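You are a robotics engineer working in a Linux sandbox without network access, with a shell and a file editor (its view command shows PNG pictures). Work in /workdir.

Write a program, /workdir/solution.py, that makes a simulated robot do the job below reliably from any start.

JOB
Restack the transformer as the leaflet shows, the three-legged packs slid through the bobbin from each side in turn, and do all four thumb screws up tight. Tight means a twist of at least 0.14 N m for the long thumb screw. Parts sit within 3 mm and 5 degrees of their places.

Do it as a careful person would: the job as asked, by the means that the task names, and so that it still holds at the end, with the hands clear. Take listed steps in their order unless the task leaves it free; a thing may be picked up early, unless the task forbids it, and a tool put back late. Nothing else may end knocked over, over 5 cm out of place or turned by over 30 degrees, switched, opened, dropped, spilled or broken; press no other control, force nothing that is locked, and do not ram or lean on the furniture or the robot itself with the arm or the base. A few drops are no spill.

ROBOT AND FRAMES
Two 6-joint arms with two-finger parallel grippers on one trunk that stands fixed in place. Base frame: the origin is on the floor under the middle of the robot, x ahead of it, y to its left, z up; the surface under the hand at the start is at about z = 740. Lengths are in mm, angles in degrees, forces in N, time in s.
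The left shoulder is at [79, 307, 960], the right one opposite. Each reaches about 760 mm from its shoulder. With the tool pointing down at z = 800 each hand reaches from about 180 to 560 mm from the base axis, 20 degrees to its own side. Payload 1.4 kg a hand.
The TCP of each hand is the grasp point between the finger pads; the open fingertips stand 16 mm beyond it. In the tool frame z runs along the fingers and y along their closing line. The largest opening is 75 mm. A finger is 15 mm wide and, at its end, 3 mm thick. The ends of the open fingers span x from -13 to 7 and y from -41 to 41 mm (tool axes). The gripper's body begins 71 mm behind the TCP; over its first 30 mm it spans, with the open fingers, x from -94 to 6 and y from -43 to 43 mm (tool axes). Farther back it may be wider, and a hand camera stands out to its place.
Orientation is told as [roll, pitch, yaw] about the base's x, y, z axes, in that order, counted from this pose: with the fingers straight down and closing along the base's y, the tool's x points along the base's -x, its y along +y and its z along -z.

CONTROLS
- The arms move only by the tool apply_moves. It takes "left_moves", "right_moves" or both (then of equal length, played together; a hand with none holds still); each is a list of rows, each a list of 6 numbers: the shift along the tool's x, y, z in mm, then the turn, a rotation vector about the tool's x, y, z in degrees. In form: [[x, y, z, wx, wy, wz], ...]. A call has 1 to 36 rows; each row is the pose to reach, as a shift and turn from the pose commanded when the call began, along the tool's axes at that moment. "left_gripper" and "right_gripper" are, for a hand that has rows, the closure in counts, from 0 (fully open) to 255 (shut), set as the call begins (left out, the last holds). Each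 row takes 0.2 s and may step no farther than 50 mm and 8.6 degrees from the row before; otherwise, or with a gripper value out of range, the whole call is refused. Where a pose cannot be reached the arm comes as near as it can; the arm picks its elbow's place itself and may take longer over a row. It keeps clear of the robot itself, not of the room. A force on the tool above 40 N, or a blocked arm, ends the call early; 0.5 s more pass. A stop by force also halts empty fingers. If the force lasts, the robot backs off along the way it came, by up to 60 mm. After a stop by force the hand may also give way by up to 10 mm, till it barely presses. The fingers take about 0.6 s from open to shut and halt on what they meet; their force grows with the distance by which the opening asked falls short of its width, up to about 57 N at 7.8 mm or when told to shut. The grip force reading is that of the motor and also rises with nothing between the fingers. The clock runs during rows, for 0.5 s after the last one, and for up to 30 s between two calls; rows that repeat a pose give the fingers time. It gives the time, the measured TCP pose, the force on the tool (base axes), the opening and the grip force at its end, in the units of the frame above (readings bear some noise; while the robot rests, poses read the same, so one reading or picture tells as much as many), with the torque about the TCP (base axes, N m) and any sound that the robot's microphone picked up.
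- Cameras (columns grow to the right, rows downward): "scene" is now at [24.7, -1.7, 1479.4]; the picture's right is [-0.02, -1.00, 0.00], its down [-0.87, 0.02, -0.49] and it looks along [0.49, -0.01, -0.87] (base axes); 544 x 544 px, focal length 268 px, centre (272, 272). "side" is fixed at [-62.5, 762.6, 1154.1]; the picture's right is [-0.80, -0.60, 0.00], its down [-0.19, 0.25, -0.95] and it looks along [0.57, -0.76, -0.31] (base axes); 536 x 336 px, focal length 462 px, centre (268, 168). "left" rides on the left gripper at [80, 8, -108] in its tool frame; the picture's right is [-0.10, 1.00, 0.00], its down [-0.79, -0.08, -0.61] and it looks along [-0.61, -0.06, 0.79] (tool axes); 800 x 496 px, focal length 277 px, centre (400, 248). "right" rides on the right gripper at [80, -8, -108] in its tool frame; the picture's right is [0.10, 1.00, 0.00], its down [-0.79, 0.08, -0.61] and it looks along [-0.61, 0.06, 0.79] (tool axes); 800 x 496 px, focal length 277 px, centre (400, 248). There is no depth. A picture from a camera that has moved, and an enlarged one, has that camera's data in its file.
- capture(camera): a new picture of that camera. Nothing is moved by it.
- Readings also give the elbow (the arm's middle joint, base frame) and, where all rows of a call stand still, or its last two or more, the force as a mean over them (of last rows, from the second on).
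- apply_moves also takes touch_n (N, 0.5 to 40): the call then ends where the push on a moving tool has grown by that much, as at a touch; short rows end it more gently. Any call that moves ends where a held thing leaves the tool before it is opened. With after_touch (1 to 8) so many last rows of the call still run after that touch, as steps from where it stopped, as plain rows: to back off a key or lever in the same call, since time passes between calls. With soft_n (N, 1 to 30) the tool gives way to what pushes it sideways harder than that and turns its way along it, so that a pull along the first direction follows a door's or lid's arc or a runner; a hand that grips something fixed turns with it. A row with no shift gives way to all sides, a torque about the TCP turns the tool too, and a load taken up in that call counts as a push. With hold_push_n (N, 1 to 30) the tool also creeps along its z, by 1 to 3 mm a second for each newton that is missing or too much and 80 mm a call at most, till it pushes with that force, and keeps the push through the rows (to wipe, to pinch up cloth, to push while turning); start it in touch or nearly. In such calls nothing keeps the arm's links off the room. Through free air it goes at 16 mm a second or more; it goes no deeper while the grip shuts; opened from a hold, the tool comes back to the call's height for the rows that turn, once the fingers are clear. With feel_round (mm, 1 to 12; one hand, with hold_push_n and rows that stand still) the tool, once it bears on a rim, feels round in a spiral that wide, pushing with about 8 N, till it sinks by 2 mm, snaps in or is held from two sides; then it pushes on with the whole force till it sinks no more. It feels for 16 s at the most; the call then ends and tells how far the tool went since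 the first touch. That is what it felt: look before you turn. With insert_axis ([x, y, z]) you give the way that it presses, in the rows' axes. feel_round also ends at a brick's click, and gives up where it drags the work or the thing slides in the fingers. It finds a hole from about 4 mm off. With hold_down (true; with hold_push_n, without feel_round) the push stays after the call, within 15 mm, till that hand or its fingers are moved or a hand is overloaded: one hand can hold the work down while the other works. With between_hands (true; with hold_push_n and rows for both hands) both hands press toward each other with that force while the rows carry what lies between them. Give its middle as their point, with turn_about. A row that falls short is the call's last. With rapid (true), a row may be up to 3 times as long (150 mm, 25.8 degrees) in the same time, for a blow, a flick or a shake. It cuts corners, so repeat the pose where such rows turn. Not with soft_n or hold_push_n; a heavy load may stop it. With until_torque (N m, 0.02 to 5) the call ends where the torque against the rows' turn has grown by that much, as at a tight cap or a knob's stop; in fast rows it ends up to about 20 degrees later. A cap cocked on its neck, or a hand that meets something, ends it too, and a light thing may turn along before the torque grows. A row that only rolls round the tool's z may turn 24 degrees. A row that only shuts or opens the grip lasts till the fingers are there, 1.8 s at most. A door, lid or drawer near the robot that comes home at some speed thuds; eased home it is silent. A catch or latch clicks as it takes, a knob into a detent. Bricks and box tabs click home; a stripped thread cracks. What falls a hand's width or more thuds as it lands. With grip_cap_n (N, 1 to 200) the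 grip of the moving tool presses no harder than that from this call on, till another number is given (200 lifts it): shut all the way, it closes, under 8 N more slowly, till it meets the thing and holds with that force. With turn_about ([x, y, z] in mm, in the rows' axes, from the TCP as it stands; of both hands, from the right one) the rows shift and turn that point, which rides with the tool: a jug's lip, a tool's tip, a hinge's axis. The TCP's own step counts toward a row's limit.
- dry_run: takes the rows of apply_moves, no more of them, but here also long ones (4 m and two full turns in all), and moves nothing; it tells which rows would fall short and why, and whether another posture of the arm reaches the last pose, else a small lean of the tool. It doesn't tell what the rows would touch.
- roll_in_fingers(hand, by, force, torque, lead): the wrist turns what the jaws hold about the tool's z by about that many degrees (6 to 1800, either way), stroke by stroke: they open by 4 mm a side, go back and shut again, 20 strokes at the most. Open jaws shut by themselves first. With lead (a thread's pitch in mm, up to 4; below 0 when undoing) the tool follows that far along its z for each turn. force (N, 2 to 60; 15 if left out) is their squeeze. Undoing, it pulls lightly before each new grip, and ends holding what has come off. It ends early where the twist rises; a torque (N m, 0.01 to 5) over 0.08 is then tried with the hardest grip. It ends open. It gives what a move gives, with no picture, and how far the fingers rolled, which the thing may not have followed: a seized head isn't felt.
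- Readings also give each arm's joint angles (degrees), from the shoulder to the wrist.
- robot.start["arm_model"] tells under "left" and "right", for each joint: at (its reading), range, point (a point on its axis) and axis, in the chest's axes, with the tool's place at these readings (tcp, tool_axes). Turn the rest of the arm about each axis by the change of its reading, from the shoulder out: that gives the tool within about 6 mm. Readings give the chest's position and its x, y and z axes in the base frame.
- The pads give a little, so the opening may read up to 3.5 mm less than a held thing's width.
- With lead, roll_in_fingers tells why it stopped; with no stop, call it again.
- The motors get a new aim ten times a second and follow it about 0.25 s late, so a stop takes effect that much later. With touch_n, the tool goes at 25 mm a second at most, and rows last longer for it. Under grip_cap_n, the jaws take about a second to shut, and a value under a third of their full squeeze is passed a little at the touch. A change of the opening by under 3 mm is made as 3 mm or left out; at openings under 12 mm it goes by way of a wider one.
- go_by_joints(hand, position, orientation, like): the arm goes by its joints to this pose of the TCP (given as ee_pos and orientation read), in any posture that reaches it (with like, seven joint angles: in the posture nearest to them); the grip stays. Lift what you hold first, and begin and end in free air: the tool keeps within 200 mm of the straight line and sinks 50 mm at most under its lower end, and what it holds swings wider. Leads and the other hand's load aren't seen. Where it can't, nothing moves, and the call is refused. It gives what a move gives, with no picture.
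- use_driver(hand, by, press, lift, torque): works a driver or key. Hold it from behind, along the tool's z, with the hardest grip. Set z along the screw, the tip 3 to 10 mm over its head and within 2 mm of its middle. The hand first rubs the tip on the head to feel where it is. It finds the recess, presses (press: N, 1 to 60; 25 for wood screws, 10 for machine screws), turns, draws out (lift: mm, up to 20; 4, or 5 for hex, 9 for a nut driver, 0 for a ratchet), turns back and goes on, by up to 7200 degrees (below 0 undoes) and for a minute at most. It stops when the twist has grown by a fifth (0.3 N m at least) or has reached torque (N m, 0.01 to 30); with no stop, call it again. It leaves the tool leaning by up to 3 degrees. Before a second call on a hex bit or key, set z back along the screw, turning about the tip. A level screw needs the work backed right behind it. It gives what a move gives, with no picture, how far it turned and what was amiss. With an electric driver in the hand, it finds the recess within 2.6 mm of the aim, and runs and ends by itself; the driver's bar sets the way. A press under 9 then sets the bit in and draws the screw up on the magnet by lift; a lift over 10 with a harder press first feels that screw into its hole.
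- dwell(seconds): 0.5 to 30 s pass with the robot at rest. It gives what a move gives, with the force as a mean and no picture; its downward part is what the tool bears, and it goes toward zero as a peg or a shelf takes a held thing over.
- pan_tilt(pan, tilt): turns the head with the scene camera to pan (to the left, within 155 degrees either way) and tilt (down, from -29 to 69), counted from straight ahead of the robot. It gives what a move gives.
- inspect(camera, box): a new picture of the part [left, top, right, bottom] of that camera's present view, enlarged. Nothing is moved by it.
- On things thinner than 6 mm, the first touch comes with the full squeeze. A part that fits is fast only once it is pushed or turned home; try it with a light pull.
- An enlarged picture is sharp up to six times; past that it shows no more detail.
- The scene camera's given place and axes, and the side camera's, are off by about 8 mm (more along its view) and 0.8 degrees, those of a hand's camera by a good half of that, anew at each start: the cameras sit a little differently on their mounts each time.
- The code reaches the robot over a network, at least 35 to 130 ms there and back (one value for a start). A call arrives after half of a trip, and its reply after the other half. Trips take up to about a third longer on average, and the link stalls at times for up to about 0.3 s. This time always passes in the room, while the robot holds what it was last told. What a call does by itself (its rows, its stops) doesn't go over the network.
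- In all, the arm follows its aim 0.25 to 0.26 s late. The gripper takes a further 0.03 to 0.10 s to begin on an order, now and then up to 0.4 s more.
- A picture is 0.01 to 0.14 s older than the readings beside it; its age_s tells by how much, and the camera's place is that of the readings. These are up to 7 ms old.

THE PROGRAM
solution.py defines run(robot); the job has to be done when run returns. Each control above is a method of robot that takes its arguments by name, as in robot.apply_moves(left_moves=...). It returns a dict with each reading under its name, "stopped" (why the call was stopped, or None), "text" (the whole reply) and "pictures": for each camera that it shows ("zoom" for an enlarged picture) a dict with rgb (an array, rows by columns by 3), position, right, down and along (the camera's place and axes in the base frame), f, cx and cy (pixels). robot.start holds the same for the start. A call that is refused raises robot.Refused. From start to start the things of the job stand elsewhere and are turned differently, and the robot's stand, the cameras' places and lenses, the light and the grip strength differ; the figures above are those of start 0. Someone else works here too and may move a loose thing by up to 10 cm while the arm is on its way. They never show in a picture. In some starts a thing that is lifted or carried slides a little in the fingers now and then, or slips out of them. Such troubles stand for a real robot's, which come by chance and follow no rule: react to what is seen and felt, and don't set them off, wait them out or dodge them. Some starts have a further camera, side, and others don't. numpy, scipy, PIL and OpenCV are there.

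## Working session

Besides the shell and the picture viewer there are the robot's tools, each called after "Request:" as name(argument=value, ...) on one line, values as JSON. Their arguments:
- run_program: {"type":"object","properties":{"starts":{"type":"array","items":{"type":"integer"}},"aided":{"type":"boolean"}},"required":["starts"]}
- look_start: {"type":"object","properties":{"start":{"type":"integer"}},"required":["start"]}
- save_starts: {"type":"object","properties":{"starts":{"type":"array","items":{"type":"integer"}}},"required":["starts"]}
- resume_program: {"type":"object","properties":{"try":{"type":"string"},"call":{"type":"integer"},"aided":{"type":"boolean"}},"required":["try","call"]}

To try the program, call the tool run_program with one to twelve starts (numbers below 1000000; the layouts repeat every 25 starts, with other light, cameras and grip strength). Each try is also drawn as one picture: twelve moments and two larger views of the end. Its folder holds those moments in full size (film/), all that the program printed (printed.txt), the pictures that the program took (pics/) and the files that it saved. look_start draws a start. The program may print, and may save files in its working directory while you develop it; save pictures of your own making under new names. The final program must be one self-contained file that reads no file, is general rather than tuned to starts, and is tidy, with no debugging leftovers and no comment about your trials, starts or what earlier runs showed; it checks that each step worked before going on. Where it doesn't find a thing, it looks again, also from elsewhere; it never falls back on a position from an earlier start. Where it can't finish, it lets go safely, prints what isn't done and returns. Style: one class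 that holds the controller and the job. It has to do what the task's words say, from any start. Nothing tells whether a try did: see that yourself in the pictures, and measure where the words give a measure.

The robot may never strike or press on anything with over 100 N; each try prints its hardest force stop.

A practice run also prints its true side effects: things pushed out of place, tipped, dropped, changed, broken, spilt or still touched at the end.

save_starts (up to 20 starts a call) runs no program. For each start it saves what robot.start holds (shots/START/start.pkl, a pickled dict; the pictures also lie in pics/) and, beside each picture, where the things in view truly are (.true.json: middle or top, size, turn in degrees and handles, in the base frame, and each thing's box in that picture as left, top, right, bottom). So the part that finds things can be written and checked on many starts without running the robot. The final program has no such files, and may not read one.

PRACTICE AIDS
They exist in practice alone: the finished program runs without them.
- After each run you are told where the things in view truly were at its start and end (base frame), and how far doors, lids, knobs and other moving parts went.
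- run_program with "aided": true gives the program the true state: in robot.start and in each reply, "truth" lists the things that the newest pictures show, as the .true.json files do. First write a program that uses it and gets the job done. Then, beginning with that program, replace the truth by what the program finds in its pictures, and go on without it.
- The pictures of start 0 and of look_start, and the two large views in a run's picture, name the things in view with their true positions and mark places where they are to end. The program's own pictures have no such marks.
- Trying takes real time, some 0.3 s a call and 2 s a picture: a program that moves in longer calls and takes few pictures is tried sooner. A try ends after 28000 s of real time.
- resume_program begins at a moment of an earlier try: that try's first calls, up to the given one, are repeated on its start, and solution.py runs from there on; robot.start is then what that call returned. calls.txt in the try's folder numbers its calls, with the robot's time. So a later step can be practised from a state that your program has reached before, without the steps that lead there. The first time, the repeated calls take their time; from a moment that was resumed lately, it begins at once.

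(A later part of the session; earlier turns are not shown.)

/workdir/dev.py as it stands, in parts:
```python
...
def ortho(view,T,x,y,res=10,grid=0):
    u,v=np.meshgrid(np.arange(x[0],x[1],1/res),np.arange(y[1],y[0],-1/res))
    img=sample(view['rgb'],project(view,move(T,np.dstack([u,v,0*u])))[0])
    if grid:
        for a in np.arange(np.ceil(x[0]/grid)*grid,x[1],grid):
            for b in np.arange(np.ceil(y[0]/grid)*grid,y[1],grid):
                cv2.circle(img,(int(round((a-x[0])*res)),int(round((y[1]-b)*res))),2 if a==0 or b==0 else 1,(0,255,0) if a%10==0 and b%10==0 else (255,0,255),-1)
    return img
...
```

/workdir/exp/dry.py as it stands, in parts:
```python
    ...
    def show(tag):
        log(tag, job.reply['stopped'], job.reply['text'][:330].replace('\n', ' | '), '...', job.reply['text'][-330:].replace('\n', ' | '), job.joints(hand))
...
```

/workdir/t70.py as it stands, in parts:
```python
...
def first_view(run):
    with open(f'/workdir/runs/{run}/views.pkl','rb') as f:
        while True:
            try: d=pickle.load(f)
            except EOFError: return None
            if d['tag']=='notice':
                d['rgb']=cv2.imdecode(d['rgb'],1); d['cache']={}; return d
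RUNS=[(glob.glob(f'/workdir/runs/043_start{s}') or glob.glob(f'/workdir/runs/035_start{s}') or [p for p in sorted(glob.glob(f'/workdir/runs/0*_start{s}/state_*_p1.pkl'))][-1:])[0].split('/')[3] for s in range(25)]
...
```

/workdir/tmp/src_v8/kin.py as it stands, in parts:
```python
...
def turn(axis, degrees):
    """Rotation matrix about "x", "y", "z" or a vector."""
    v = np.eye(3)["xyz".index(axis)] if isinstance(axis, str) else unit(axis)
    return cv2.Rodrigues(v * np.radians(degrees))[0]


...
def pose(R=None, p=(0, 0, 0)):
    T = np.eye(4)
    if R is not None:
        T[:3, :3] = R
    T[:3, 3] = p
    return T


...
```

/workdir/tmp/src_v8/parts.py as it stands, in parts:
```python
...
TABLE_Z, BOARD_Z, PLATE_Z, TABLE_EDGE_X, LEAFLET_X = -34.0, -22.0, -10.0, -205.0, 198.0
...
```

```bash
cd /workdir && cat src/devtail.py && sed -n '/^def colour_map/,/^def /p;/^def blobs/,/^def /p' src/vis.py && cat t62.py t70.py t72.py t73.py && cat off.py
```

```text
# ---- development only
import time, pickle, traceback, os
np.set_printoptions(precision=2, suppress=True, linewidth=200)
_LOG = open('log.txt', 'w')
_T0 = time.time()
_S = {'calls': 0, 'clock': 0.0, 'truth': {}, 'kept': 0}
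BUDGET, TROUBLES = 1e9, 1000
_RUN = {'troubles': 0}
class Enough(Exception):
    pass
def log(*a):
    if a and isinstance(a[0], str) and a[0] == 'TROUBLE':
        _RUN['troubles'] += 1
    print('[%4d c%4d t%4d cpu%4d]' % (time.time() - _T0, _S['calls'], _S['clock'], time.process_time()), *a, file=_LOG, flush=True)
def keep(job, view, tag, **extra):
    _S['kept'] += 1
    d = {k: v for k, v in view.items() if k != 'cache'}
    d['rgb'] = cv2.imencode('.jpg', view['rgb'], [cv2.IMWRITE_JPEG_QUALITY, 96])[1]
    d.update(extra, tag=tag, call=_S['calls'], tools={h: job.tool_pose(h) for h in SIDE}, mounts={h: job.mount(h) for h in SIDE},
             things=[dict(_flat(t), T=job.pose_of(t)) for t in job.things], held=None if job.held is None else _flat(job.held), truth=_S.get('last_truth'), foot=_S.get('foot'),
             reply={k: v for k, v in job.reply.items() if k not in ('pictures', 'text', 'arm_model', 'truth')})
    with open('views.pkl', 'ab') as f:
        pickle.dump(d, f)
def trace(job, hand, T, attempt):
    with open('trace.txt', 'a') as f:
        print(_S['calls'], int(hand == 'left'), attempt, *np.r_[job.joints_for(hand, T), job.joints(hand), inverse(hand, job.command[hand]), twist(T, job.tool_pose(hand))].round(3), file=f)
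def _flat(t):
    return dict(t, kind=[k is t['kind'] for k in KINDS].index(True))
class Counted:
    def __init__(self, robot):
        self._r, self.start, self.Refused = robot, robot.start, robot.Refused
        for t in robot.start.get('truth', []):
            if 'board' in t['name']:
                _S['foot'] = np.array([t['centre'][0] + 10, t['centre'][1], 774.0])
    def __getattr__(self, name):
        f = getattr(self._r, name)
        def call(**k):
            if time.time() - _RUN.setdefault('t0', time.time()) > BUDGET or _RUN['troubles'] > TROUBLES:
                raise Enough()
            _S['calls'] += 1
            r = f(**k)
            if 'first' not in _RUN:
                _RUN.update(first=1, t0=time.time())
            _S['clock'] = r.get('clock', _S['clock'])
            if r.get('truth'):
                _S['last_truth'] = r['truth']
                for t in r['truth']:
                    if 'foot' not in _S and ('board' in t['name'] or 'foot' in t['name']):
                        _S['foot'] = np.array([t['centre'][0] + 10 * ('board' in t['name']), t['centre'][1], 774.0])
            for line in r.get('text', '').split('\n'):
                if any(w in line.lower() for w in ('sound', 'heard', 'thud', 'click', 'crack')):
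                    log('SOUND', line[:200])
            return r
        return call
def truths(near=None, radius=60):
    out = []
    for t in _S.get('last_truth') or []:
        p = np.array(t['centre']) - _S.get('foot', 0)
        if 'board' not in t['name'] and (near is None or np.linalg.norm(p - near) < radius):
            out.append('%s %d %d %d y%d t%d' % (t['name'][:4], *p, t.get('yaw') or 0, t.get('tilt') or 0))
    return out
def tell(job, c, z, yaw, tag):
    r, hand = job.reply, c['hand']
    head = np.r_[c['axis'], z]
    T = top_grip(head, yaw, c['pitch'])
    truth = _S.get('last_truth') or []
    t = [(x['centre'][2], x['yaw']) for x in truth if 'long' in x['name'] and np.linalg.norm(np.array(x['centre'][:2]) - _S.get('foot', np.zeros(3))[:2] - head[:2]) < 20]
    f = [(x['centre'][:2], x['yaw']) for x in truth if 'foot' in x['name']]
    log('   ' + tag, round(yaw), 'ax %.2f' % job.twist_felt(c), 'o', r[hand + '_opening'], r[hand + '_grip_force'], 'miss', twist(job.tool_pose(hand), T).round(1), t, f)
def checkpoint(job, name):
    d = {k: v for k, v in job.__dict__.items() if k not in ('robot', 'things', 'held', 'rails', 'work', 'mishaps', 'packs')}
    d['squared'] = job.work is STACK
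    d['reply'] = {k: v for k, v in job.reply.items() if k not in ('pictures',)}
    d['lenses'] = {c: dict(v, rgb=v['rgb'].shape) for c, v in job.lenses.items()}
    d['things'] = [_flat(t) for t in job.things]
    d['held'] = None if job.held is None else [t is job.held for t in job.things].index(True)
    d['rails'] = [([k['rails'] is m for k in KINDS].index(True), T) for m, T in job.rails]
    pickle.dump((d, dict(_S)), open('state_%04d_%s.pkl' % (_S['calls'], name), 'wb'))
    log('CHECKPOINT', name)
def restore(robot, path):
    d, s = pickle.load(open(path, 'rb'))
    job = Restacker.__new__(Restacker)
    job.__dict__.update(d)
    _S.update(s)
    job.robot = robot
    job.__dict__.setdefault('board', ORIGIN)
    job.__dict__.setdefault('retreat', None)
    job.__dict__.setdefault('leaflet', pose(None, (188, 0, TABLE_Z)))
    job.__dict__.setdefault('ghosts', [])
    job.__dict__.setdefault('ready', True)
    job.mishaps = (RuntimeError, ValueError) + ((robot.Refused,) if robot else ())
    job.lenses = {c: dict(v, rgb=np.zeros(v['rgb'], np.uint8)) for c, v in d['lenses'].items()}
    job.things = [dict(t, kind=KINDS[t['kind']]) for t in d['things']]
    job.work = FOOT
    for t in job.things:
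        t.setdefault('flush', d.get('flush', False) and t['kind'] is BRACKET), t.setdefault('snug', False), t.setdefault('doubted', False)
    if d.get('squared'):
        job.work, job.things = STACK, [t for t in job.things if not t['kind']['rails']]
    job.held = None if d['held'] is None else job.things[d['held']]
    job.rails = [(KINDS[k]['rails'], T) for k, T in d['rails']]
    return job
def run(robot):
    robot = Counted(robot)
    try:
        job = restore(robot, RESUME) if RESUME else Restacker(robot)
        main(job)
    except Exception:
        log(traceback.format_exc())
        print(traceback.format_exc()[-400:])
def colour_map(view, colour, scale):
    """How much each pixel looks like the colour, from 0 to 1, compared with the wood."""
    if (colour, scale) not in view["cache"]:
        small = cv2.GaussianBlur(cv2.resize(view["rgb"], None, fx=scale, fy=scale, interpolation=cv2.INTER_AREA), (0, 0), 0.8)
        red, blue, light = np.moveaxis(tints(small) - view["cast"], -1, 0)
        plain = np.clip((0.17 - red + blue) / 0.1, 0, 1)
        grey, dark = (blue - red - 0.08) / 0.16, (-light - 0.45) / 0.45
        maps = {"blue": (blue - red - 0.5) / 0.25, "brass": (-blue - 0.12) / 0.15 * np.clip((0.28 - red) / 0.1, 0, 1),
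                "coil": (red - blue - 0.35) / 0.2, "steel": np.maximum(grey, dark * plain) * (blue - red < 0.75)}
        view["cache"][colour, scale] = np.clip(maps[colour], 0, 1).astype(np.float32)
    return view["cache"][colour, scale]


def colour_shares(model, T, view, scale, radius):
def blobs(view, colour, size, point, known=()):
    """Pixels where patches of the colour, about size mm across, are densest, the densest first."""
    scale, per_mm = scale_for(view, point, 1.5)
    image = colour_map(view, colour, scale) * (1 - outline_mask(view, view["cover"] + list(known), scale))
    sigma = 0.3 * size * per_mm
    image = cv2.GaussianBlur(image, (0, 0), sigma) - 0.7 * cv2.GaussianBlur(image, (0, 0), 2.5 * sigma)
    peaks = np.argwhere((image >= cv2.dilate(image, np.ones((int(2 * sigma) | 1,) * 2, np.uint8))) & (image > 0.08))
    peaks = peaks[np.argsort(-image[tuple(peaks.T)])]
    return (peaks[:, ::-1] + 0.5) / scale - 0.5
exec(open('/workdir/off.py').read())
import pickle
log=lambda *a:None
def last_state(run):
    job=restore(None,sorted(glob.glob(f'/workdir/runs/{run}/state_*.pkl'))[-1])
    v=views(run,'look')[-1]
    job.things=[dict(t,kind=KINDS[t['kind']]) for t in v['things']]
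    return job
if __name__=='__main__':
  for run in sys.argv[1:]:
    job=last_state(run); step=job.next_step()
    print(run, job.foot_pose()[:3,3].round(), step['poses'][0,:3,3])
    for t in job.things:
        if not t['placed']: print('  ',t['kind']['name'],twist(t['T'],ORIGIN).round(1))
    for t in job.loose(step['kind']):
        picks,widths,costs=grip_options(t['kind'],t['T'],False); world=job.surroundings(without=t)
        for hand in SIDE:
            q=job.joints_for(hand,picks); able=reserve(q)>4
            pc=job.place_costs(hand,step['poses'][:,None]@(inv(t['T'])@picks),step)
            rooms=[min(job.room_at(hand,hand_bulk(min(int(w)+6,75)),shifted(P,d*way_out(P)),world,6) for d in (0,14,34)) for P,w in zip(picks[able],widths[able])]
            print(t['T'][:2,3].round(),hand,'picks',len(picks),'able',able.sum(),'placeable',np.isfinite(pc[:,able]).sum(),'room',np.round(max(rooms,default=-99),1), 'n room', sum(r>1.2 for r in rooms))
exec(open('/workdir/off.py').read())
def first_view(run):
    with open(f'/workdir/runs/{run}/views.pkl','rb') as f:
        while True:
            try: d=pickle.load(f)
            except EOFError: return None
            if d['tag']=='notice':
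                d['rgb']=cv2.imdecode(d['rgb'],1); d['cache']={}; return d
RUNS=[(glob.glob(f'/workdir/runs/043_start{s}') or glob.glob(f'/workdir/runs/035_start{s}') or [p for p in sorted(glob.glob(f'/workdir/runs/0*_start{s}/state_*_p1.pkl'))][-1:])[0].split('/')[3] for s in range(25)]
if __name__=='__main__':
    print(RUNS)
    ims=[]
    for run in RUNS:
        v=first_view(run)
        if v is None: print('none',run); continue
        im=ortho(v,pose(turn('z',-90),(0,0,TABLE_Z)),(-380,380),(130,260),1).astype(np.uint8).copy()
        for x in (198,):
            im[260-x,::6]=(255,0,0)
        cv2.putText(im,run[-7:],(5,20),0,0.6,(255,255,0),2); ims.append(im)
    show(ims,2)
exec(open('/workdir/t70.py').read().split("if __name__")[0])
import pickle
L=[]
def log(*a):
    if a[0]=='  found': L.append(a)
for run in [RUNS[int(s)] for s in sys.argv[1:]]:
    job=state(run,'p1'); v=first_view(run)
    job.things=[]; job.rails=[]; job.ghosts=[]; L.clear(); t0=time.time(); job.leaflet=find_leaflet(v)
    job.discover(v,KINDS)
    foot=v['foot']; tr=[(t['name'],np.array(t['centre'])-foot) for t in (v['truth'] or []) if 'board' not in t['name'] and 'foot' not in t['name'] and 'corners' not in t] if foot is not None else []
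    bad=[]; cs=[]
    for t in job.things:
        c=move(t['T'],(0,0,-27 if t['kind'] is SCREW else 0)); d=min([np.linalg.norm((p-c)[:2]) for n,p in tr],default=0); cs.append(c)
        if d>9 or (t['kind']['rails'] and t['T'][2,2]<0.98): bad.append((t['kind']['name'][:5],c.round().tolist(),round(d)))
    miss=[(n[:5],p.round().tolist()) for n,p in tr if min(np.linalg.norm((p-c)[:2]) for c in cs)>9 and abs(p[1])<520]
    print(run,[job.missing(k) for k in KINDS],'bad',bad,'miss',miss,twist(job.leaflet,ORIGIN)[[0,1,5]].round(),round(time.time()-t0),flush=True)
    pickle.dump(([_flat(t) for t in job.things],job.leaflet),open(f'first_{run}.pkl','wb'))
exec(open('/workdir/t70.py').read().split("if __name__")[0])
run=RUNS[int(sys.argv[1])]; job=state(run,'p1'); v=first_view(run)
sc=scale_for(v,ORIGIN[:3,3],1.5)[0]
cm=cv2.resize((255*colour_map(v,'steel',sc)).astype(np.uint8),v['rgb'].shape[1::-1])
im=v['rgb'].copy()
for k,uv in enumerate(blobs(v,'steel',30,ORIGIN[:3,3],job.fixed_solids())[:30]): cv2.putText(im,str(k),tuple(uv.astype(int)),0,1.2,(0,255,0),2)
show([im,cm],1,1400/im.shape[1])
for p in [(-95,255),(10,255),(-95,-255),(10,-255)]:
    T=pose(None,(*p,-11)); f=fit_part(I_PACK,[T],crop(v,T[:3,3],100),8,(8,8,3,6,6,8)); print(p,round(f['score'],2),round(f['match'],2),f['count'],np.ravel(colour_shares(I_PACK,f['T'],v,scale_for(v,T[:3,3],0.6)[0],0)))
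# offline helper: loads the built program's definitions and a saved state
import os,sys
os.chdir('/workdir/tmp')
exec(open('/workdir/dev.py').read())
for _f in ('job','job2','job3'):
    pass
exec(compile(''.join(open(f'/workdir/src/{f}.py').read() for f in ('job','job2','job3','devtail') if os.path.exists(f'/workdir/src/{f}.py')),'jobs','exec'))
_LOG=sys.stdout
def keep(*a,**k): pass
def trace(*a,**k): pass
def state(run,name):
    return restore(None,glob.glob(f'/workdir/runs/{run}/state_*{name}.pkl')[0])
```

```bash
cd /workdir && timeout 500 python3 t62.py 043_start18 043_start19 043_start23 2>&1 | tail -60
```

```text
043_start18 [465. 124. 773.] [-27.5  22.   76. ]
   thumb screw [ 168.3 -101.1  -24.4  -32.4   94.    28. ]
   thumb screw [ 193.9 -102.   -24.6  -69.6   63.4   75.8]
[ 168. -101.] left picks 660 able 85 placeable 0 room 0.6 n room 0
[ 168. -101.] right picks 660 able 69 placeable 0 room 4.3 n room 11
[ 194. -102.] left picks 660 able 40 placeable 339 room -8.4 n room 0
[ 194. -102.] right picks 660 able 28 placeable 0 room -8.4 n room 0
043_start19 [517. -62. 775.] [-27.5 -22.   76. ]
   thumb screw [169.5  21.6 -24.3  25.8  97.3 -21.7]
[169.  22.] left picks 660 able 11 placeable 0 room 1.2 n room 0
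[169.  22.] right picks 660 able 21 placeable 0 room 0.7 n room 0
043_start23 [522.  20. 774.] [27.5 22.  76. ]
   thumb screw [155.8 150.6 -15.5 -52.5  73.2  56.6]
[156. 151.] left picks 660 able 81 placeable 74 room 0.6 n room 0
[156. 151.] right picks 660 able 0 placeable 0 room -99 n room 0
```

```bash
cd /workdir && cat src/kin.py | sed -n 1,144p
```

```text
from contextlib import suppress
from functools import lru_cache

import numpy as np
import cv2
from scipy.spatial import ConvexHull
from scipy.spatial.transform import Rotation as Rot

DOWN = np.diag([-1.0, 1.0, -1.0])
SIDE, OTHER = {"left": 1.0, "right": -1.0}, {"left": "right", "right": "left"}
TABLE_HEIGHT = 740.0
LIMITS = np.array([[-140, 140], [-88, 118], [14, 175], [-88, 88], [2, 178], [-118, 118]], float)
HAND_BALLS = np.array([(0, 0, 0, 12), (-20, 0, -40, 47), (-44, 0, -80, 59), (-44, 0, -125, 36), (-44, 0, -166, 32), (80, 0, -108, 10)], float)


def turn(axis, degrees):
    """Rotation matrix about "x", "y", "z" or a vector."""
    v = np.eye(3)["xyz".index(axis)] if isinstance(axis, str) else unit(axis)
    return cv2.Rodrigues(v * np.radians(degrees))[0]


def unit(v):
    v = np.asarray(v, float)
    return v / np.linalg.norm(v)


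def bearing(v):
    return np.degrees(np.arctan2(v[1], v[0]))


def pose(R=None, p=(0, 0, 0)):
    T = np.eye(4)
    if R is not None:
        T[:3, :3] = R
    T[:3, 3] = p
    return T


def inv(T):
    return pose(T[:3, :3].T, -T[:3, :3].T @ T[:3, 3])


def rotvec(R):
    return Rot.from_matrix(R[..., :3, :3]).as_rotvec(degrees=True)


def from_rotvec(w):
    return cv2.Rodrigues(np.radians(np.asarray(w, float)))[0]


def joint_turns(axis, degrees):
    c, s = np.cos(np.radians(degrees)), np.sin(np.radians(degrees))
    i, j = (axis + 1) % 3, (axis + 2) % 3
    R = np.zeros(np.shape(degrees) + (3, 3))
    R[..., axis, axis], R[..., i, i], R[..., j, j], R[..., j, i], R[..., i, j] = 1, c, c, s, -s
    return R


def forward(hand, q, links=False):
    """Tool poses for joint angles (both arms counted as the right one is), or the joints' places."""
    q = np.moveaxis(np.asarray(q, float), -1, 0)
    R = joint_turns(2, q[0])
    shoulder = np.array([60.0, 300.0 * SIDE[hand], 960.0]) + R @ [20, 0, 0]
    elbow = shoulder + R @ joint_turns(1, q[1]) @ [0, 0, 264]
    forearm = elbow + R @ joint_turns(1, q[1] + q[2] - 90) @ [245, 0, 60]
    R = R @ joint_turns(1, q[1] + q[2] + q[3] - 180)
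    wrist = forearm + R @ [0, 0, -74]
    if links:
        return np.array([shoulder, elbow, forearm, wrist])
    R = R @ joint_turns(0, 90 - q[4]) @ joint_turns(2, -q[5]) @ DOWN
    T = np.zeros(R.shape[:-2] + (4, 4))
    T[..., :3, :3], T[..., :3, 3], T[..., 3, 3] = R, wrist + R @ [44, 0, 166.3], 1
    return T


def inverse(hand, T):
    """Joint angles for tool poses; beyond reach the elbow angle falls under its limit."""
    R = T[..., :3, :3]
    w = T[..., :3, 3] - R @ [44, 0, 166.3] - [60, 300 * SIDE[hand], 960]
    q0 = np.degrees(np.arctan2(w[..., 1], w[..., 0]))
    M = joint_turns(2, -q0) @ R @ DOWN
    side = np.arcsin(np.clip(M[..., 1, 2], -1, 1))
    pitch = np.arctan2(M[..., 0, 2], M[..., 2, 2])
    roll = np.arctan2(-M[..., 1, 0], M[..., 1, 1])
    r, z = np.hypot(w[..., 0], w[..., 1]) + 74 * np.sin(pitch) - 20, w[..., 2] + 74 * np.cos(pitch)
    fore = np.hypot(245, 60)
    c = (r * r + z * z - 264 ** 2 - fore ** 2) / (2 * 264 * fore)
    bend = np.arccos(np.clip(c, -1, 1))
    q1 = np.degrees(np.arctan2(r, z) - np.arctan2(fore * np.sin(bend), 264 + fore * np.cos(bend)))
    q2 = np.degrees(bend + np.arctan2(60, 245)) - 100 * np.maximum(c - 1, 0)
    return np.stack([q0, q1, q2, np.degrees(pitch) + 180 - q1 - q2, 90 + np.degrees(side), np.degrees(roll)], -1)


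def trunk_gap(q):
    """How far the hand, as a few balls, is from the robot's trunk and from the arm's own base."""
    T = forward("right", q)
    x, y, z = np.moveaxis(T[..., None, :3, 3] + HAND_BALLS[:, :3] @ np.swapaxes(T[..., :3, :3], -1, -2), -1, 0)
    trunk = np.hypot(np.maximum(x - 171, 0), np.maximum(z - 857, 0))
    base = np.hypot(np.maximum(np.hypot(x - 60, y + 300) - 72, 0), np.maximum(z - 1100, 0))
    return (np.minimum(trunk, base) - HAND_BALLS[:, 3]).min(-1)


def reserve(q):
    """Degrees left to the nearest joint limit; a nearly straight elbow, or a hand near the trunk, counts as near."""
    limits = np.minimum(q - LIMITS[:, 0], LIMITS[:, 1] - q).min(-1)
    return np.minimum(limits, np.minimum((q[..., 2] - 24) / 2, trunk_gap(q) / 5))


def strain(q):
    return 4 * np.exp(-reserve(q) / 8)


def read_pose(reply, hand):
    R = Rot.from_euler("xyz", reply[hand + "_orientation"], degrees=True).as_matrix() @ DOWN
    return pose(R, reply[hand + "_ee_pos"])


def closure(hand, opening):
    return {hand + "_gripper": int(round(np.clip(255 * (1 - opening / 75), 0, 255)))}


def tool(yaw, pitch=0.0, roll=0.0, p=(0, 0, 0)):
    """A tool pose; a pitch under zero leans the wrist toward the hand camera's side."""
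    return pose(turn("z", yaw) @ turn("y", pitch) @ turn("x", roll) @ DOWN, p)


def shifted(T, d):
    T = np.array(T)
    T[..., :3, 3] += d
    return T


def lifted(T, dz):
    return shifted(T, [0, 0, dz])


def between(A, B, share):
    return pose(from_rotvec(share * rotvec(B[:3, :3] @ A[:3, :3].T)) @ A[:3, :3], A[:3, 3] + share * (B[:3, 3] - A[:3, 3]))


ERROR_SPREAD = np.r_[12, 12, 3, 0.1, 0.1, 0.7, np.tile(np.r_[0.8, 1.2, 1.2, 2.5, 2.5, 2.5, 4, 4, 6, 0.6, 0.6, 0.6, 0.6, 0.6, 0.6, 0.6], 2)]
JOINT_PLAY = np.array([0.1, 0.05, 0.05, 0.1, 0.12, 0.25])
BACKLASH, LAG = 0.17, np.array([0.25, 0.27, 0.15, 0.44, 0.55, 0.53])
SLACK_LIMIT = np.array([0.5, 0.8, 1.4, 1.4, 1.2, 1.2])
```

```bash
cd /workdir && for r in 18 19 23; do echo "== $r"; grep -n -E "TROUBLE|STEP|ASIDE|options|found thumb|refit thumb" runs/043_start$r/log.txt | tail -32 | cut -c1-210; done
```

```text
== 18
630:[3241 c 591 t1207 cpu 659]   found thumb screw 0.59 [ 204.84  159.67  -24.47 -115.16    6.47  131.67] 1 -1 2
631:[3241 c 591 t1207 cpu 659]   found thumb screw 0.5 [160.56 -37.83 -24.54 -62.24  65.73  70.22] 2 -1 2
632:[3355 c 608 t1263 cpu 678]   found thumb screw 0.53 [ 187.48 -203.87  -24.72   68.84   64.37  -74.54] 1 -1 2
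633:[3372 c 611 t1274 cpu 679] TROUBLE a thumb screw is nowhere to be seen ['woun 0 0 17 y-90 t0', 'stra 0 -22 12 y-90 t0', 'thre -1 5 28 y90 t0', 'stra -1 22 20 y-90 t0', 'thre 0 6 12 y90 t0', 'stra 0 22 4 y90
635:[3394 c 621 t1279 cpu 686]   found thumb screw 0.63 [157.01 -39.47 -22.77 -60.08  63.74  71.31] 0 -1 2
636:[3394 c 621 t1279 cpu 686]   found thumb screw 0.53 [ 190.93 -203.89  -23.7    67.81   59.82  -78.71] 0 -1 1
637:[3394 c 621 t1279 cpu 686]   found thumb screw 0.52 [192.03 -85.45 -24.55 -67.86  62.34  76.26] 0 -1 0
638:[3396 c 621 t1279 cpu 687]   options []
639:[3408 c 621 t1279 cpu 698]   options [np.float64(8.8)]
640:[3408 c 621 t1279 cpu 698] ASIDE thumb screw right 7.8 [ 190.93 -203.89  -23.7    67.81   59.82  -78.71] [ 14.  78.  34.  39.  52. -67.] [ 37.  46.  92.  36.  45. -79.]
642:[3438 c 624 t1305 cpu 699]   refit thumb screw 0.42 93 [-3.23 12.53  0.48 -2.27  0.26  3.45]
643:[3443 c 626 t1308 cpu 699]   refit thumb screw 0.62 142 [ 3.84 -5.38 -1.38 -4.17  0.19  0.38]
644:[3448 c 626 t1308 cpu 704]   found thumb screw 0.62 [ 167.8  -101.01  -24.79  -24.38   93.46   21.97] 0 0.3 1
645:[3448 c 626 t1308 cpu 704]   found thumb screw 0.53 [205.76 138.05 -23.86  68.68  60.1  -78.86] 0 -1 0
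646:[3449 c 626 t1308 cpu 705]   options [np.float64(12.9)]
647:[3461 c 626 t1308 cpu 716]   options [np.float64(12.9), np.float64(11.2), np.float64(9.3)]
648:[3461 c 626 t1308 cpu 716] ASIDE thumb screw left 8.3 [ 167.8  -101.01  -24.79  -24.38   93.46   21.97] [-19.  74.  45.  25. 121.  32.] [-49.  34. 108.  29.  89.  75.]
650:[3491 c 630 t1336 cpu 717]   refit thumb screw 0.46 125 [ 0.6   3.39 -0.69 -0.1   0.23  8.1 ]
651:[3491 c 630 t1336 cpu 717]   refit thumb screw 0.37 134 [-7.54 -1.27 -0.35 -0.94  0.08 -0.69]
652:[3498 c 631 t1339 cpu 719]   options [np.float64(13.1)]
653:[3515 c 631 t1339 cpu 731]   options [np.float64(13.1), np.float64(11.4), np.float64(16.7)]
654:[3515 c 631 t1339 cpu 731] ASIDE thumb screw left 10.4 [160.87 -43.91 -24.5  -63.36  66.74  69.85] [-15.  77.  37.  46. 128.  78.] [-38.  29. 129. -13. 104.  19.]
656:[3535 c 634 t1355 cpu 732]   refit thumb screw 0.46 111 [-0.1   3.17 -1.02  1.33 -0.03 -0.91]
657:[3535 c 634 t1355 cpu 732]   refit thumb screw 0.59 140 [-0.18 -3.32 -0.27 -0.86  1.08 -0.86]
659:[3545 c 636 t1359 cpu 734]   refit thumb screw 0.29 85 [-0.88 -8.89 -0.03 -0.33 -0.01  0.53]
660:[3550 c 638 t1362 cpu 735]   refit thumb screw 0.62 146 [ 1.1  -4.26 -0.3  -0.84  1.02 -1.73]
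661:[3555 c 638 t1362 cpu 739]   options []
662:[3571 c 638 t1362 cpu 750]   options [np.float64(10.7)]
663:[3571 c 638 t1362 cpu 750] ASIDE thumb screw left 8.7 [ 168.53 -102.16  -24.46  -29.89   95.31   25.47] [-19.  73.  46.  21. 118.  25.] [-49.  34. 110.  26.  89.  76.]
665:[3596 c 641 t1381 cpu 751]   refit thumb screw 0.57 126 [-0.78  1.99  0.62  0.41 -0.53  3.28]
666:[3599 c 641 t1381 cpu 753]   found thumb screw 0.51 [ 193.87 -101.95  -24.6   -69.57   63.35   75.78] 0 -1 1
668:[3612 c 643 t1388 cpu 755]   refit thumb screw 0.56 136 [ 0.32 -0.28 -0.1   0.44 -0.45 -1.19]
== 19
714:[3862 c 691 t1384 cpu 610]   options []
715:[3955 c 691 t1384 cpu 693]   options []
717:[4001 c 693 t1418 cpu 694]   refit thumb screw 0.64 139 [ 0.4  -0.08 -0.55  0.82  1.47  2.26]
718:[4008 c 694 t1418 cpu 699]   found thumb screw 0.58 [164.51  20.71 -24.29  25.71  97.75 -21.43] 2 -1 1
719:[4008 c 694 t1418 cpu 699] TROUBLE no hand can take a thumb screw ['woun 0 0 17 y90 t0', 'stra 0 22 4 y-90 t0', 'thre 0 -5 4 y-90 t0', 'stra 0 -22 12 y90 t0', 'thre 0 6 12 y90 t0', 'stra 0 22 20 y-90 t0', '
722:[4077 c 706 t1453 cpu 715]   found thumb screw 0.54 [165.52  23.63 -24.44  26.13  95.39 -22.77] 2 -1 1
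723:[4101 c 709 t1466 cpu 719]   found thumb screw 0.56 [164.98  26.85 -23.89  36.7  103.07 -27.2 ] 2 -1 1
724:[4198 c 727 t1525 cpu 734] TROUBLE a thumb screw is nowhere to be seen ['woun 0 0 17 y90 t0', 'stra 0 22 4 y-90 t0', 'thre 0 -5 4 y-90 t0', 'stra 0 -22 12 y90 t0', 'thre 0 6 12 y90 t0', 'stra 0 22 20 y-90 t
727:[4232 c 735 t1534 cpu 742]   found thumb screw 0.49 [185.53 203.73 -24.69 -70.06  62.84  75.57] 0 -1 1
728:[4232 c 735 t1534 cpu 742]   options []
729:[4241 c 735 t1534 cpu 750]   options [np.float64(11.0)]
730:[4241 c 735 t1534 cpu 750] ASIDE thumb screw left 10.0 [185.53 203.73 -24.69 -70.06  62.84  75.57] [-13.  76.  40.  28. 115.  70.] [-35.  46.  88.  45. 121.  80.]
732:[4261 c 738 t1556 cpu 751]   refit thumb screw 0.35 118 [-2.74 -1.81 -0.73  0.38 -0.   -2.05]
733:[4270 c 740 t1558 cpu 755]   found thumb screw 0.57 [166.73  25.31 -24.18 -62.11  64.56  71.2 ] 0 -1 1
734:[4270 c 740 t1558 cpu 755]   options []
735:[4278 c 740 t1558 cpu 763]   options [np.float64(12.7)]
736:[4278 c 740 t1558 cpu 763] ASIDE thumb screw right 11.7 [166.73  25.31 -24.18 -62.11  64.56  71.2 ] [ 17.  81.  34.  38.  88. 108.] [21. 48. 90. 50. 77. 78.]
738:[4312 c 744 t1581 cpu 764]   refit thumb screw 0.43 134 [ 3.62 -5.4   0.15 -2.37 -0.01  3.42]
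739:[4321 c 746 t1583 cpu 769]   found thumb screw 0.61 [169.47  21.59 -24.32  25.79  97.34 -21.68] 1 -1 1
740:[4321 c 746 t1583 cpu 769]   options []
741:[4331 c 746 t1583 cpu 778]   options []
742:[4415 c 746 t1583 cpu 861]   options []
744:[4449 c 748 t1615 cpu 862]   refit thumb screw 0.56 138 [-3.76 -0.11 -0.65 -1.25 -1.87  0.42]
745:[4456 c 749 t1615 cpu 867]   found thumb screw 0.5 [164.54  20.86 -23.78  25.94  91.15 -24.43] 2 -1 1
746:[4456 c 749 t1615 cpu 867] TROUBLE no hand can take a thumb screw ['woun 0 0 17 y90 t0', 'stra 0 22 4 y-90 t0', 'thre 0 -5 4 y-90 t0', 'stra 0 -22 12 y90 t0', 'thre 0 6 12 y90 t0', 'stra 0 22 20 y-90 t0', '
749:[4488 c 757 t1626 cpu 874]   found thumb screw 0.5 [185.53 203.76 -24.69 -70.06  62.75  75.65] 1 -1 1
750:[4514 c 761 t1648 cpu 882]   found thumb screw 0.56 [165.7   23.45 -24.62  25.36  93.07 -23.06] 2 -1 1
751:[4538 c 764 t1661 cpu 887]   found thumb screw 0.61 [164.4   24.46 -24.21  27.17  98.9  -22.34] 2 -1 1
752:[4612 c 782 t1720 cpu 901] TROUBLE a thumb screw is nowhere to be seen ['woun 0 0 17 y90 t0', 'stra 0 22 4 y-90 t0', 'thre 0 -5 4 y-90 t0', 'stra 0 -22 12 y90 t0', 'thre 0 6 12 y90 t0', 'stra 0 22 20 y-90 t
776:    if not self.follow(hand, self.joints_for(hand, np.array(path[1:])), **options):
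779:    return self.send(hand, angles, **options)
782:    self.reply = self.robot.apply_moves(**{hand + "_moves": rows}, **options)
== 23
724:[4033 c 701 t1383 cpu 804]   found thumb screw 0.63 [166.25  -7.49 -23.81  30.81 106.48 -20.46] 2 -1 3
725:[4033 c 701 t1383 cpu 804]   found thumb screw 0.55 [152.31 141.17 -14.04 -57.03  69.35  63.73] 1 -1 3
727:[4049 c 704 t1383 cpu 810]   found thumb screw 0.57 [166.39  -7.62 -23.82  30.95 106.31 -20.65] 2 -1 3
728:[4049 c 704 t1383 cpu 810]   found thumb screw 0.56 [152.56 140.59 -14.57 -56.79  70.11  62.94] 1 -1 3
729:[4062 c 706 t1399 cpu 812]   found thumb screw 0.63 [ 134.63 -173.93  -11.8   -84.86   27.31  121.16] 2 -1 3
730:[4062 c 706 t1399 cpu 812]   found thumb screw 0.49 [ 216.84 -206.11  -23.2    63.31   62.13  -74.04] 1 -1 3
731:[4081 c 709 t1410 cpu 816]   found thumb screw 0.58 [165.63  -5.03 -24.32  34.16  95.44 -28.89] 2 -1 3
732:[4096 c 711 t1417 cpu 821]   found thumb screw 0.52 [ 109.71 -106.88  -10.86  -72.97   54.87   85.87] 0 2.4 3
733:[4191 c 728 t1477 cpu 840]   found thumb screw 0.54 [164.17 -10.4  -24.58  35.28  91.32 -31.42] 2 -1 3
734:[4210 c 731 t1487 cpu 843]   found thumb screw 0.5 [174.28 126.   -23.33  66.51  60.27 -77.87] 0 -1 3
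735:[4210 c 731 t1487 cpu 843]   options []
736:[4218 c 731 t1487 cpu 851]   options [np.float64(10.7)]
737:[4218 c 731 t1487 cpu 851] ASIDE thumb screw left 9.7 [174.28 126.   -23.33  66.51  60.27 -77.87] [ -9.  80.  33.  40. 119.  82.] [-45.  44.  96.  13.  98.  12.]
739:[4242 c 734 t1506 cpu 852]   refit thumb screw 0.24 140 [ 11.83 -17.2   -0.25   0.36   0.01   0.65]
740:[4251 c 736 t1508 cpu 858]   found thumb screw 0.56 [166.02  -6.73 -24.54  34.37  93.13 -30.36] 2 -1 3
742:[4274 c 740 t1519 cpu 863]   found thumb screw 0.64 [166.4   -6.77 -24.58  34.23  91.47 -30.4 ] 2 -1 3
743:[4274 c 740 t1519 cpu 864]   found thumb screw 0.58 [156.75 141.52 -19.32 -55.85  76.01  56.74] 1 -1 3
744:[4292 c 742 t1529 cpu 866]   found thumb screw 0.57 [ 135.51 -174.91  -11.79  -84.44   27.17  121.43] 2 -1 3
745:[4312 c 745 t1540 cpu 870]   found thumb screw 0.56 [165.29  -4.23 -24.43  34.21  93.68 -29.3 ] 2 -1 3
746:[4327 c 747 t1550 cpu 875]   found thumb screw 0.58 [159.42 148.31 -24.62 -49.14  86.02  44.52] 1 -1 3
747:[4404 c 762 t1601 cpu 889]   found thumb screw 0.58 [159.83 -11.78 -23.84  36.26  90.12 -32.98] 2 -1 3
748:[4422 c 765 t1611 cpu 891]   found thumb screw 0.51 [139.37 149.2  -12.53 -55.6   69.21  62.35] 0 -1 3
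749:[4422 c 765 t1611 cpu 892]   options [np.float64(12.1)]
750:[4431 c 765 t1611 cpu 901]   options [np.float64(12.1), np.float64(9.6)]
751:[4431 c 765 t1611 cpu 901] ASIDE thumb screw left 8.6 [139.37 149.2  -12.53 -55.6   69.21  62.35] [-17.  66.  57.  33.  90.  89.] [-43.  48.  85.  52.  90.  76.]
753:[4450 c 768 t1630 cpu 901]   refit thumb screw 0.51 149 [15.07  3.31  0.33 -2.06  0.55 -6.31]
754:[4463 c 769 t1637 cpu 906]   options []
755:[4472 c 769 t1637 cpu 914]   options []
756:[4560 c 769 t1637 cpu1000]   options []
758:[4584 c 771 t1673 cpu1001]   refit thumb screw 0.44 141 [-5.91 -5.34 -0.09 -0.59  0.21 -0.16]
759:[4590 c 772 t1673 cpu1005]   found thumb screw 0.52 [146.63 145.34 -12.67 -51.05  55.31  75.4 ] 2 -1 3
760:[4590 c 772 t1673 cpu1005] TROUBLE no hand can take a thumb screw ['woun 0 0 17 y-90 t0', 'stra 0 22 4 y-90 t0', 'thre 0 -5 4 y-90 t0', 'stra 0 -22 12 y-90 t0', 'thre 0 5 12 y90 t0', 'stra 0 22 20 y-90 t0',
```

```bash
cd /workdir && cat t61.py; for r in 18 19 23; do echo "== $r"; timeout 200 python3 t61.py 043_start$r long 0 900 | cut -c1-220 | awk 'NR<=2 || NR%12==0' | head -12; done
```

```text
import sys,pickle,numpy as np
run=sys.argv[1]; names=sys.argv[2].split(','); a,b=int(sys.argv[3]),int(sys.argv[4])
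f=open(f'/workdir/runs/{run}/views.pkl','rb'); last=None
while True:
    try: d=pickle.load(f)
    except EOFError: break
    if a<=d['call']<=b and d['truth']:
        foot=d['foot'] if d['foot'] is not None else np.array(eval(sys.argv[5]))
        s=['%s %d %d %d y%d t%d'%(t['name'][:4],*(np.array(t['centre'])-foot),t.get('yaw') or 0,t.get('tilt') or 0) for t in d['truth'] if any(n in t['name'] for n in names) and (t['centre'][2]>799 or 'all' in names)]
        s=sorted(s)
        if s!=last: print(d['call'],d['tag'],s)
        last=s
== 18
== 19
10 notice []
455 work ['long 28 -25 95 y-105 t1']
566 work ['long -29 21 78 y-165 t2', 'long 28 -22 32 y-102 t0', 'long 28 22 32 y103 t0']
== 23
10 notice []
567 work ['long 25 -22 89 y-150 t4']Traceback (most recent call last):
  File "/workdir/t61.py", line 8, in <module>
    foot=d['foot'] if d['foot'] is not None else np.array(eval(sys.argv[5]))
                                                               ~~~~~~~~^^^
IndexError: list index out of range
```

```bash
cd /workdir && for r in 18 19 23; do echo "== $r"; timeout 200 python3 t61.py 043_start$r all,long 0 900 "[460,130,774]" | cut -c1-220 | awk 'NR<=3 || NR%14==0' | head -9; done
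```

```text
== 18
15 notice ['long -39 -300 -16 y73 t83', 'long 146 -114 -20 y95 t99', 'long 159 -66 -28 y-6 t83', 'long 59 -298 -16 y-51 t83']
411 work ['long 146 -114 -20 y95 t99', 'long 159 -66 -28 y-6 t83', 'long 28 -21 94 y135 t1', 'long 59 -298 -16 y-51 t83']
414 work ['long 146 -114 -20 y95 t99', 'long 159 -66 -28 y-6 t83', 'long 26 -21 79 y135 t0', 'long 59 -298 -16 y-51 t83']
== 19
10 notice ['long -54 -291 -16 y-76 t83', 'long 116 7 -16 y13 t83', 'long 141 33 -19 y-116 t101', 'long 50 -229 -16 y-98 t83']
243 left ['long -54 -291 -16 y-76 t83', 'long 116 7 -16 y13 t83', 'long 141 34 -19 y-116 t101', 'long 50 -229 -16 y-98 t83']
333 left ['long -54 -291 -16 y-76 t83', 'long 116 7 -16 y13 t83', 'long 141 34 -19 y-117 t101', 'long 50 -229 -16 y-98 t83']
563 work ['long -29 23 94 y-166 t3', 'long 142 34 -19 y-117 t101', 'long 28 -22 32 y-102 t0', 'long 28 22 32 y103 t0']
== 23
10 notice ['long 115 -27 -16 y53 t83', 'long 148 118 -21 y127 t98', 'long 159 -181 -16 y-32 t82', 'long 74 -185 -16 y10 t83']
53 work ['long 115 -27 -16 y53 t83', 'long 148 118 -21 y127 t98', 'long 159 -181 -16 y-33 t82', 'long 74 -185 -16 y10 t83']
71 work ['long 115 -27 -16 y53 t83', 'long 149 118 -21 y127 t98', 'long 158 -183 -17 y-89 t81', 'long 74 -185 -16 y10 t83']
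435 look ['long 115 -27 -16 y53 t83', 'long 149 118 -21 y129 t97', 'long 157 -184 -18 y-84 t78', 'long 74 -185 -16 y10 t83']
```

```bash
cd /workdir && ls runs/043_start19 runs/043_start19/film | head -40; cat dev.py | head -80
```

```text
runs/043_start19:
calls.txt
film
film.png
log.txt
pics
printed.txt
solution.py
state_0040_p1.pkl
state_0072_p2.pkl
state_0092_p3.pkl
state_0124_p4.pkl
state_0149_p5.pkl
state_0188_p6.pkl
state_0212_p7.pkl
state_0243_p8.pkl
state_0267_p9.pkl
state_0297_p10.pkl
state_0312_p11.pkl
state_0333_p12.pkl
state_0401_p13.pkl
state_0413_p14.pkl
state_0426_p15.pkl
state_0474_p16.pkl
state_0530_p17.pkl
state_0582_p18.pkl
views.pkl

runs/043_start19/film:
00_0s.png
01_62s.png
02_123s.png
03_172s.png
04_254s.png
05_394s.png
06_553s.png
07_852s.png
08_1005s.png
09_1195s.png
10_1496s.png
import sys,pickle,os,time,glob
for _f in ('kin','vis','parts','arm'):
    if os.path.exists(f'/workdir/src/{_f}.py'): exec(compile(open(f'/workdir/src/{_f}.py').read(),_f,'exec'))
from PIL import Image
np.set_printoptions(precision=2,suppress=True,linewidth=200)
def load(run):
    D=pickle.load(open(f'/workdir/runs/{run}/data.pkl','rb'))
    for d in D: d['pic']['rgb']=cv2.imdecode(d['pic']['rgb'],1)
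    return D
def show(ims,cols=2,scale=1.0,out='/workdir/tmp/a.png'):
    ims=[cv2.resize(i,None,fx=scale,fy=scale,interpolation=cv2.INTER_AREA if scale<1 else cv2.INTER_CUBIC) for i in ims]
    ims=[np.dstack([i]*3) if i.ndim==2 else i for i in ims]
    w=max(i.shape[1] for i in ims);h=max(i.shape[0] for i in ims)
    m=np.zeros((h*((len(ims)+cols-1)//cols),w*cols,3),np.uint8)
    for k,i in enumerate(ims): m[(k//cols)*h:(k//cols)*h+i.shape[0],(k%cols)*w:(k%cols)*w+i.shape[1]]=i
    Image.fromarray(m).save(out)
def draw(view,items,img=None,others=(),gain=1.0):
    img=(255*(view['rgb']/255.)**(1/gain)).astype(np.uint8) if img is None else img
    for k,(m,T) in enumerate(items):
        E=seen_edges(m,T,view)
        for u,v in project(view,move(T,E[:,:3]))[0]:
            cv2.circle(img,(int(u*16),int(v*16)),14,[(0,255,0),(255,0,255),(0,255,255),(255,0,0)][k%4],-1,cv2.LINE_AA,4)
    return img
def ortho(view,T,x,y,res=10,grid=0):
    u,v=np.meshgrid(np.arange(x[0],x[1],1/res),np.arange(y[1],y[0],-1/res))
    img=sample(view['rgb'],project(view,move(T,np.dstack([u,v,0*u])))[0])
    if grid:
        for a in np.arange(np.ceil(x[0]/grid)*grid,x[1],grid):
            for b in np.arange(np.ceil(y[0]/grid)*grid,y[1],grid):
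                cv2.circle(img,(int(round((a-x[0])*res)),int(round((y[1]-b)*res))),2 if a==0 or b==0 else 1,(0,255,0) if a%10==0 and b%10==0 else (255,0,255),-1)
    return img
def fit_shape(build,par,free,groups,spread,reaches=(1.2,0.8,0.5,0.3,0.3),others=()):
    """groups: list of [views,T]"""
    par=dict(par)
    for reach in reaches:
        M=build(**par); Ms=[build(**{**par,k:par[k]+1e-4}) for k in free]
        H=np.eye(len(free))*0.05; g=np.zeros(len(free)); ms=[]
        for G in groups:
            f=refine(M,G[1],G[0],spread,reaches=(reach,reach)); G[1]=T=f['T']; ms.append(f['match'])
            Js=[];ys=[];ws=[]
            for v in G[0]:
                E=seen_edges(M,T,v); Es=[seen_edges(m,T,v) for m in Ms]
                if not len(E) or any(len(e)!=len(E) for e in Es): continue
                P,uv,n,depth=edge_geometry(v,T,E); sc=v['f']/depth
                off,firm=edge_offsets(v,uv,n,max(reach*np.median(sc),1.5))
                lat=np.c_[n,-((uv-v['c'])*n).sum(1)/v['f']]@v['T'][:3,:3].T
                J=np.c_[lat,np.radians(np.cross(P-T[:3,3],lat)),np.array([np.clip(((move(T,e[:,:3])-P)*lat).sum(1)/1e-4,-3,3) for e in Es]).T]
                y=off/sc; Js.append(J);ys.append(y);ws.append(firm*E[:,12]/(1+(y/(0.5*reach))**2)**2)
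            if not Js: continue
            J=np.vstack(Js);y=np.concatenate(ys);w=np.concatenate(ws)
            A=J.T@(J*w[:,None]);b=J.T@(w*y);A[:6,:6]+=np.diag(0.1/np.array(spread)**2)
            K=A[6:,:6]@np.linalg.inv(A[:6,:6]); H+=A[6:,6:]-K@A[:6,6:]; g+=b[6:]-K@b[:6]
        d=np.linalg.solve(H,g)
        for k,x in zip(free,d): par[k]+=x
    print({k:round(float(par[k]),2) for k in free},'match',np.round(np.mean(ms),3))
    return par
def views(run,tag=None):
    out=[]
    with open(f'/workdir/runs/{run}/views.pkl','rb') as f:
        while True:
            try: d=pickle.load(f)
            except EOFError: break
            d['n']=len(out); out.append(d)
    out=[d for d in out if tag is None or d['tag'].startswith(tag)]
    for d in out: d['rgb']=cv2.imdecode(d['rgb'],1); d['cache']={}
    return out
```

```bash
cd /workdir && cat > t74.py <<'E'
exec(open('/workdir/t70.py').read().split("if __name__")[0])
ims=[]
for s in (18,19,23):
    v=first_view(RUNS[s])
    ims.append(ortho(v,pose(turn('z',-90),(0,0,BOARD_Z)),(-260,260),(60,240),2.5).astype(np.uint8))
show(ims,1)
E
python3 t74.py
```

```text
(no output)
```

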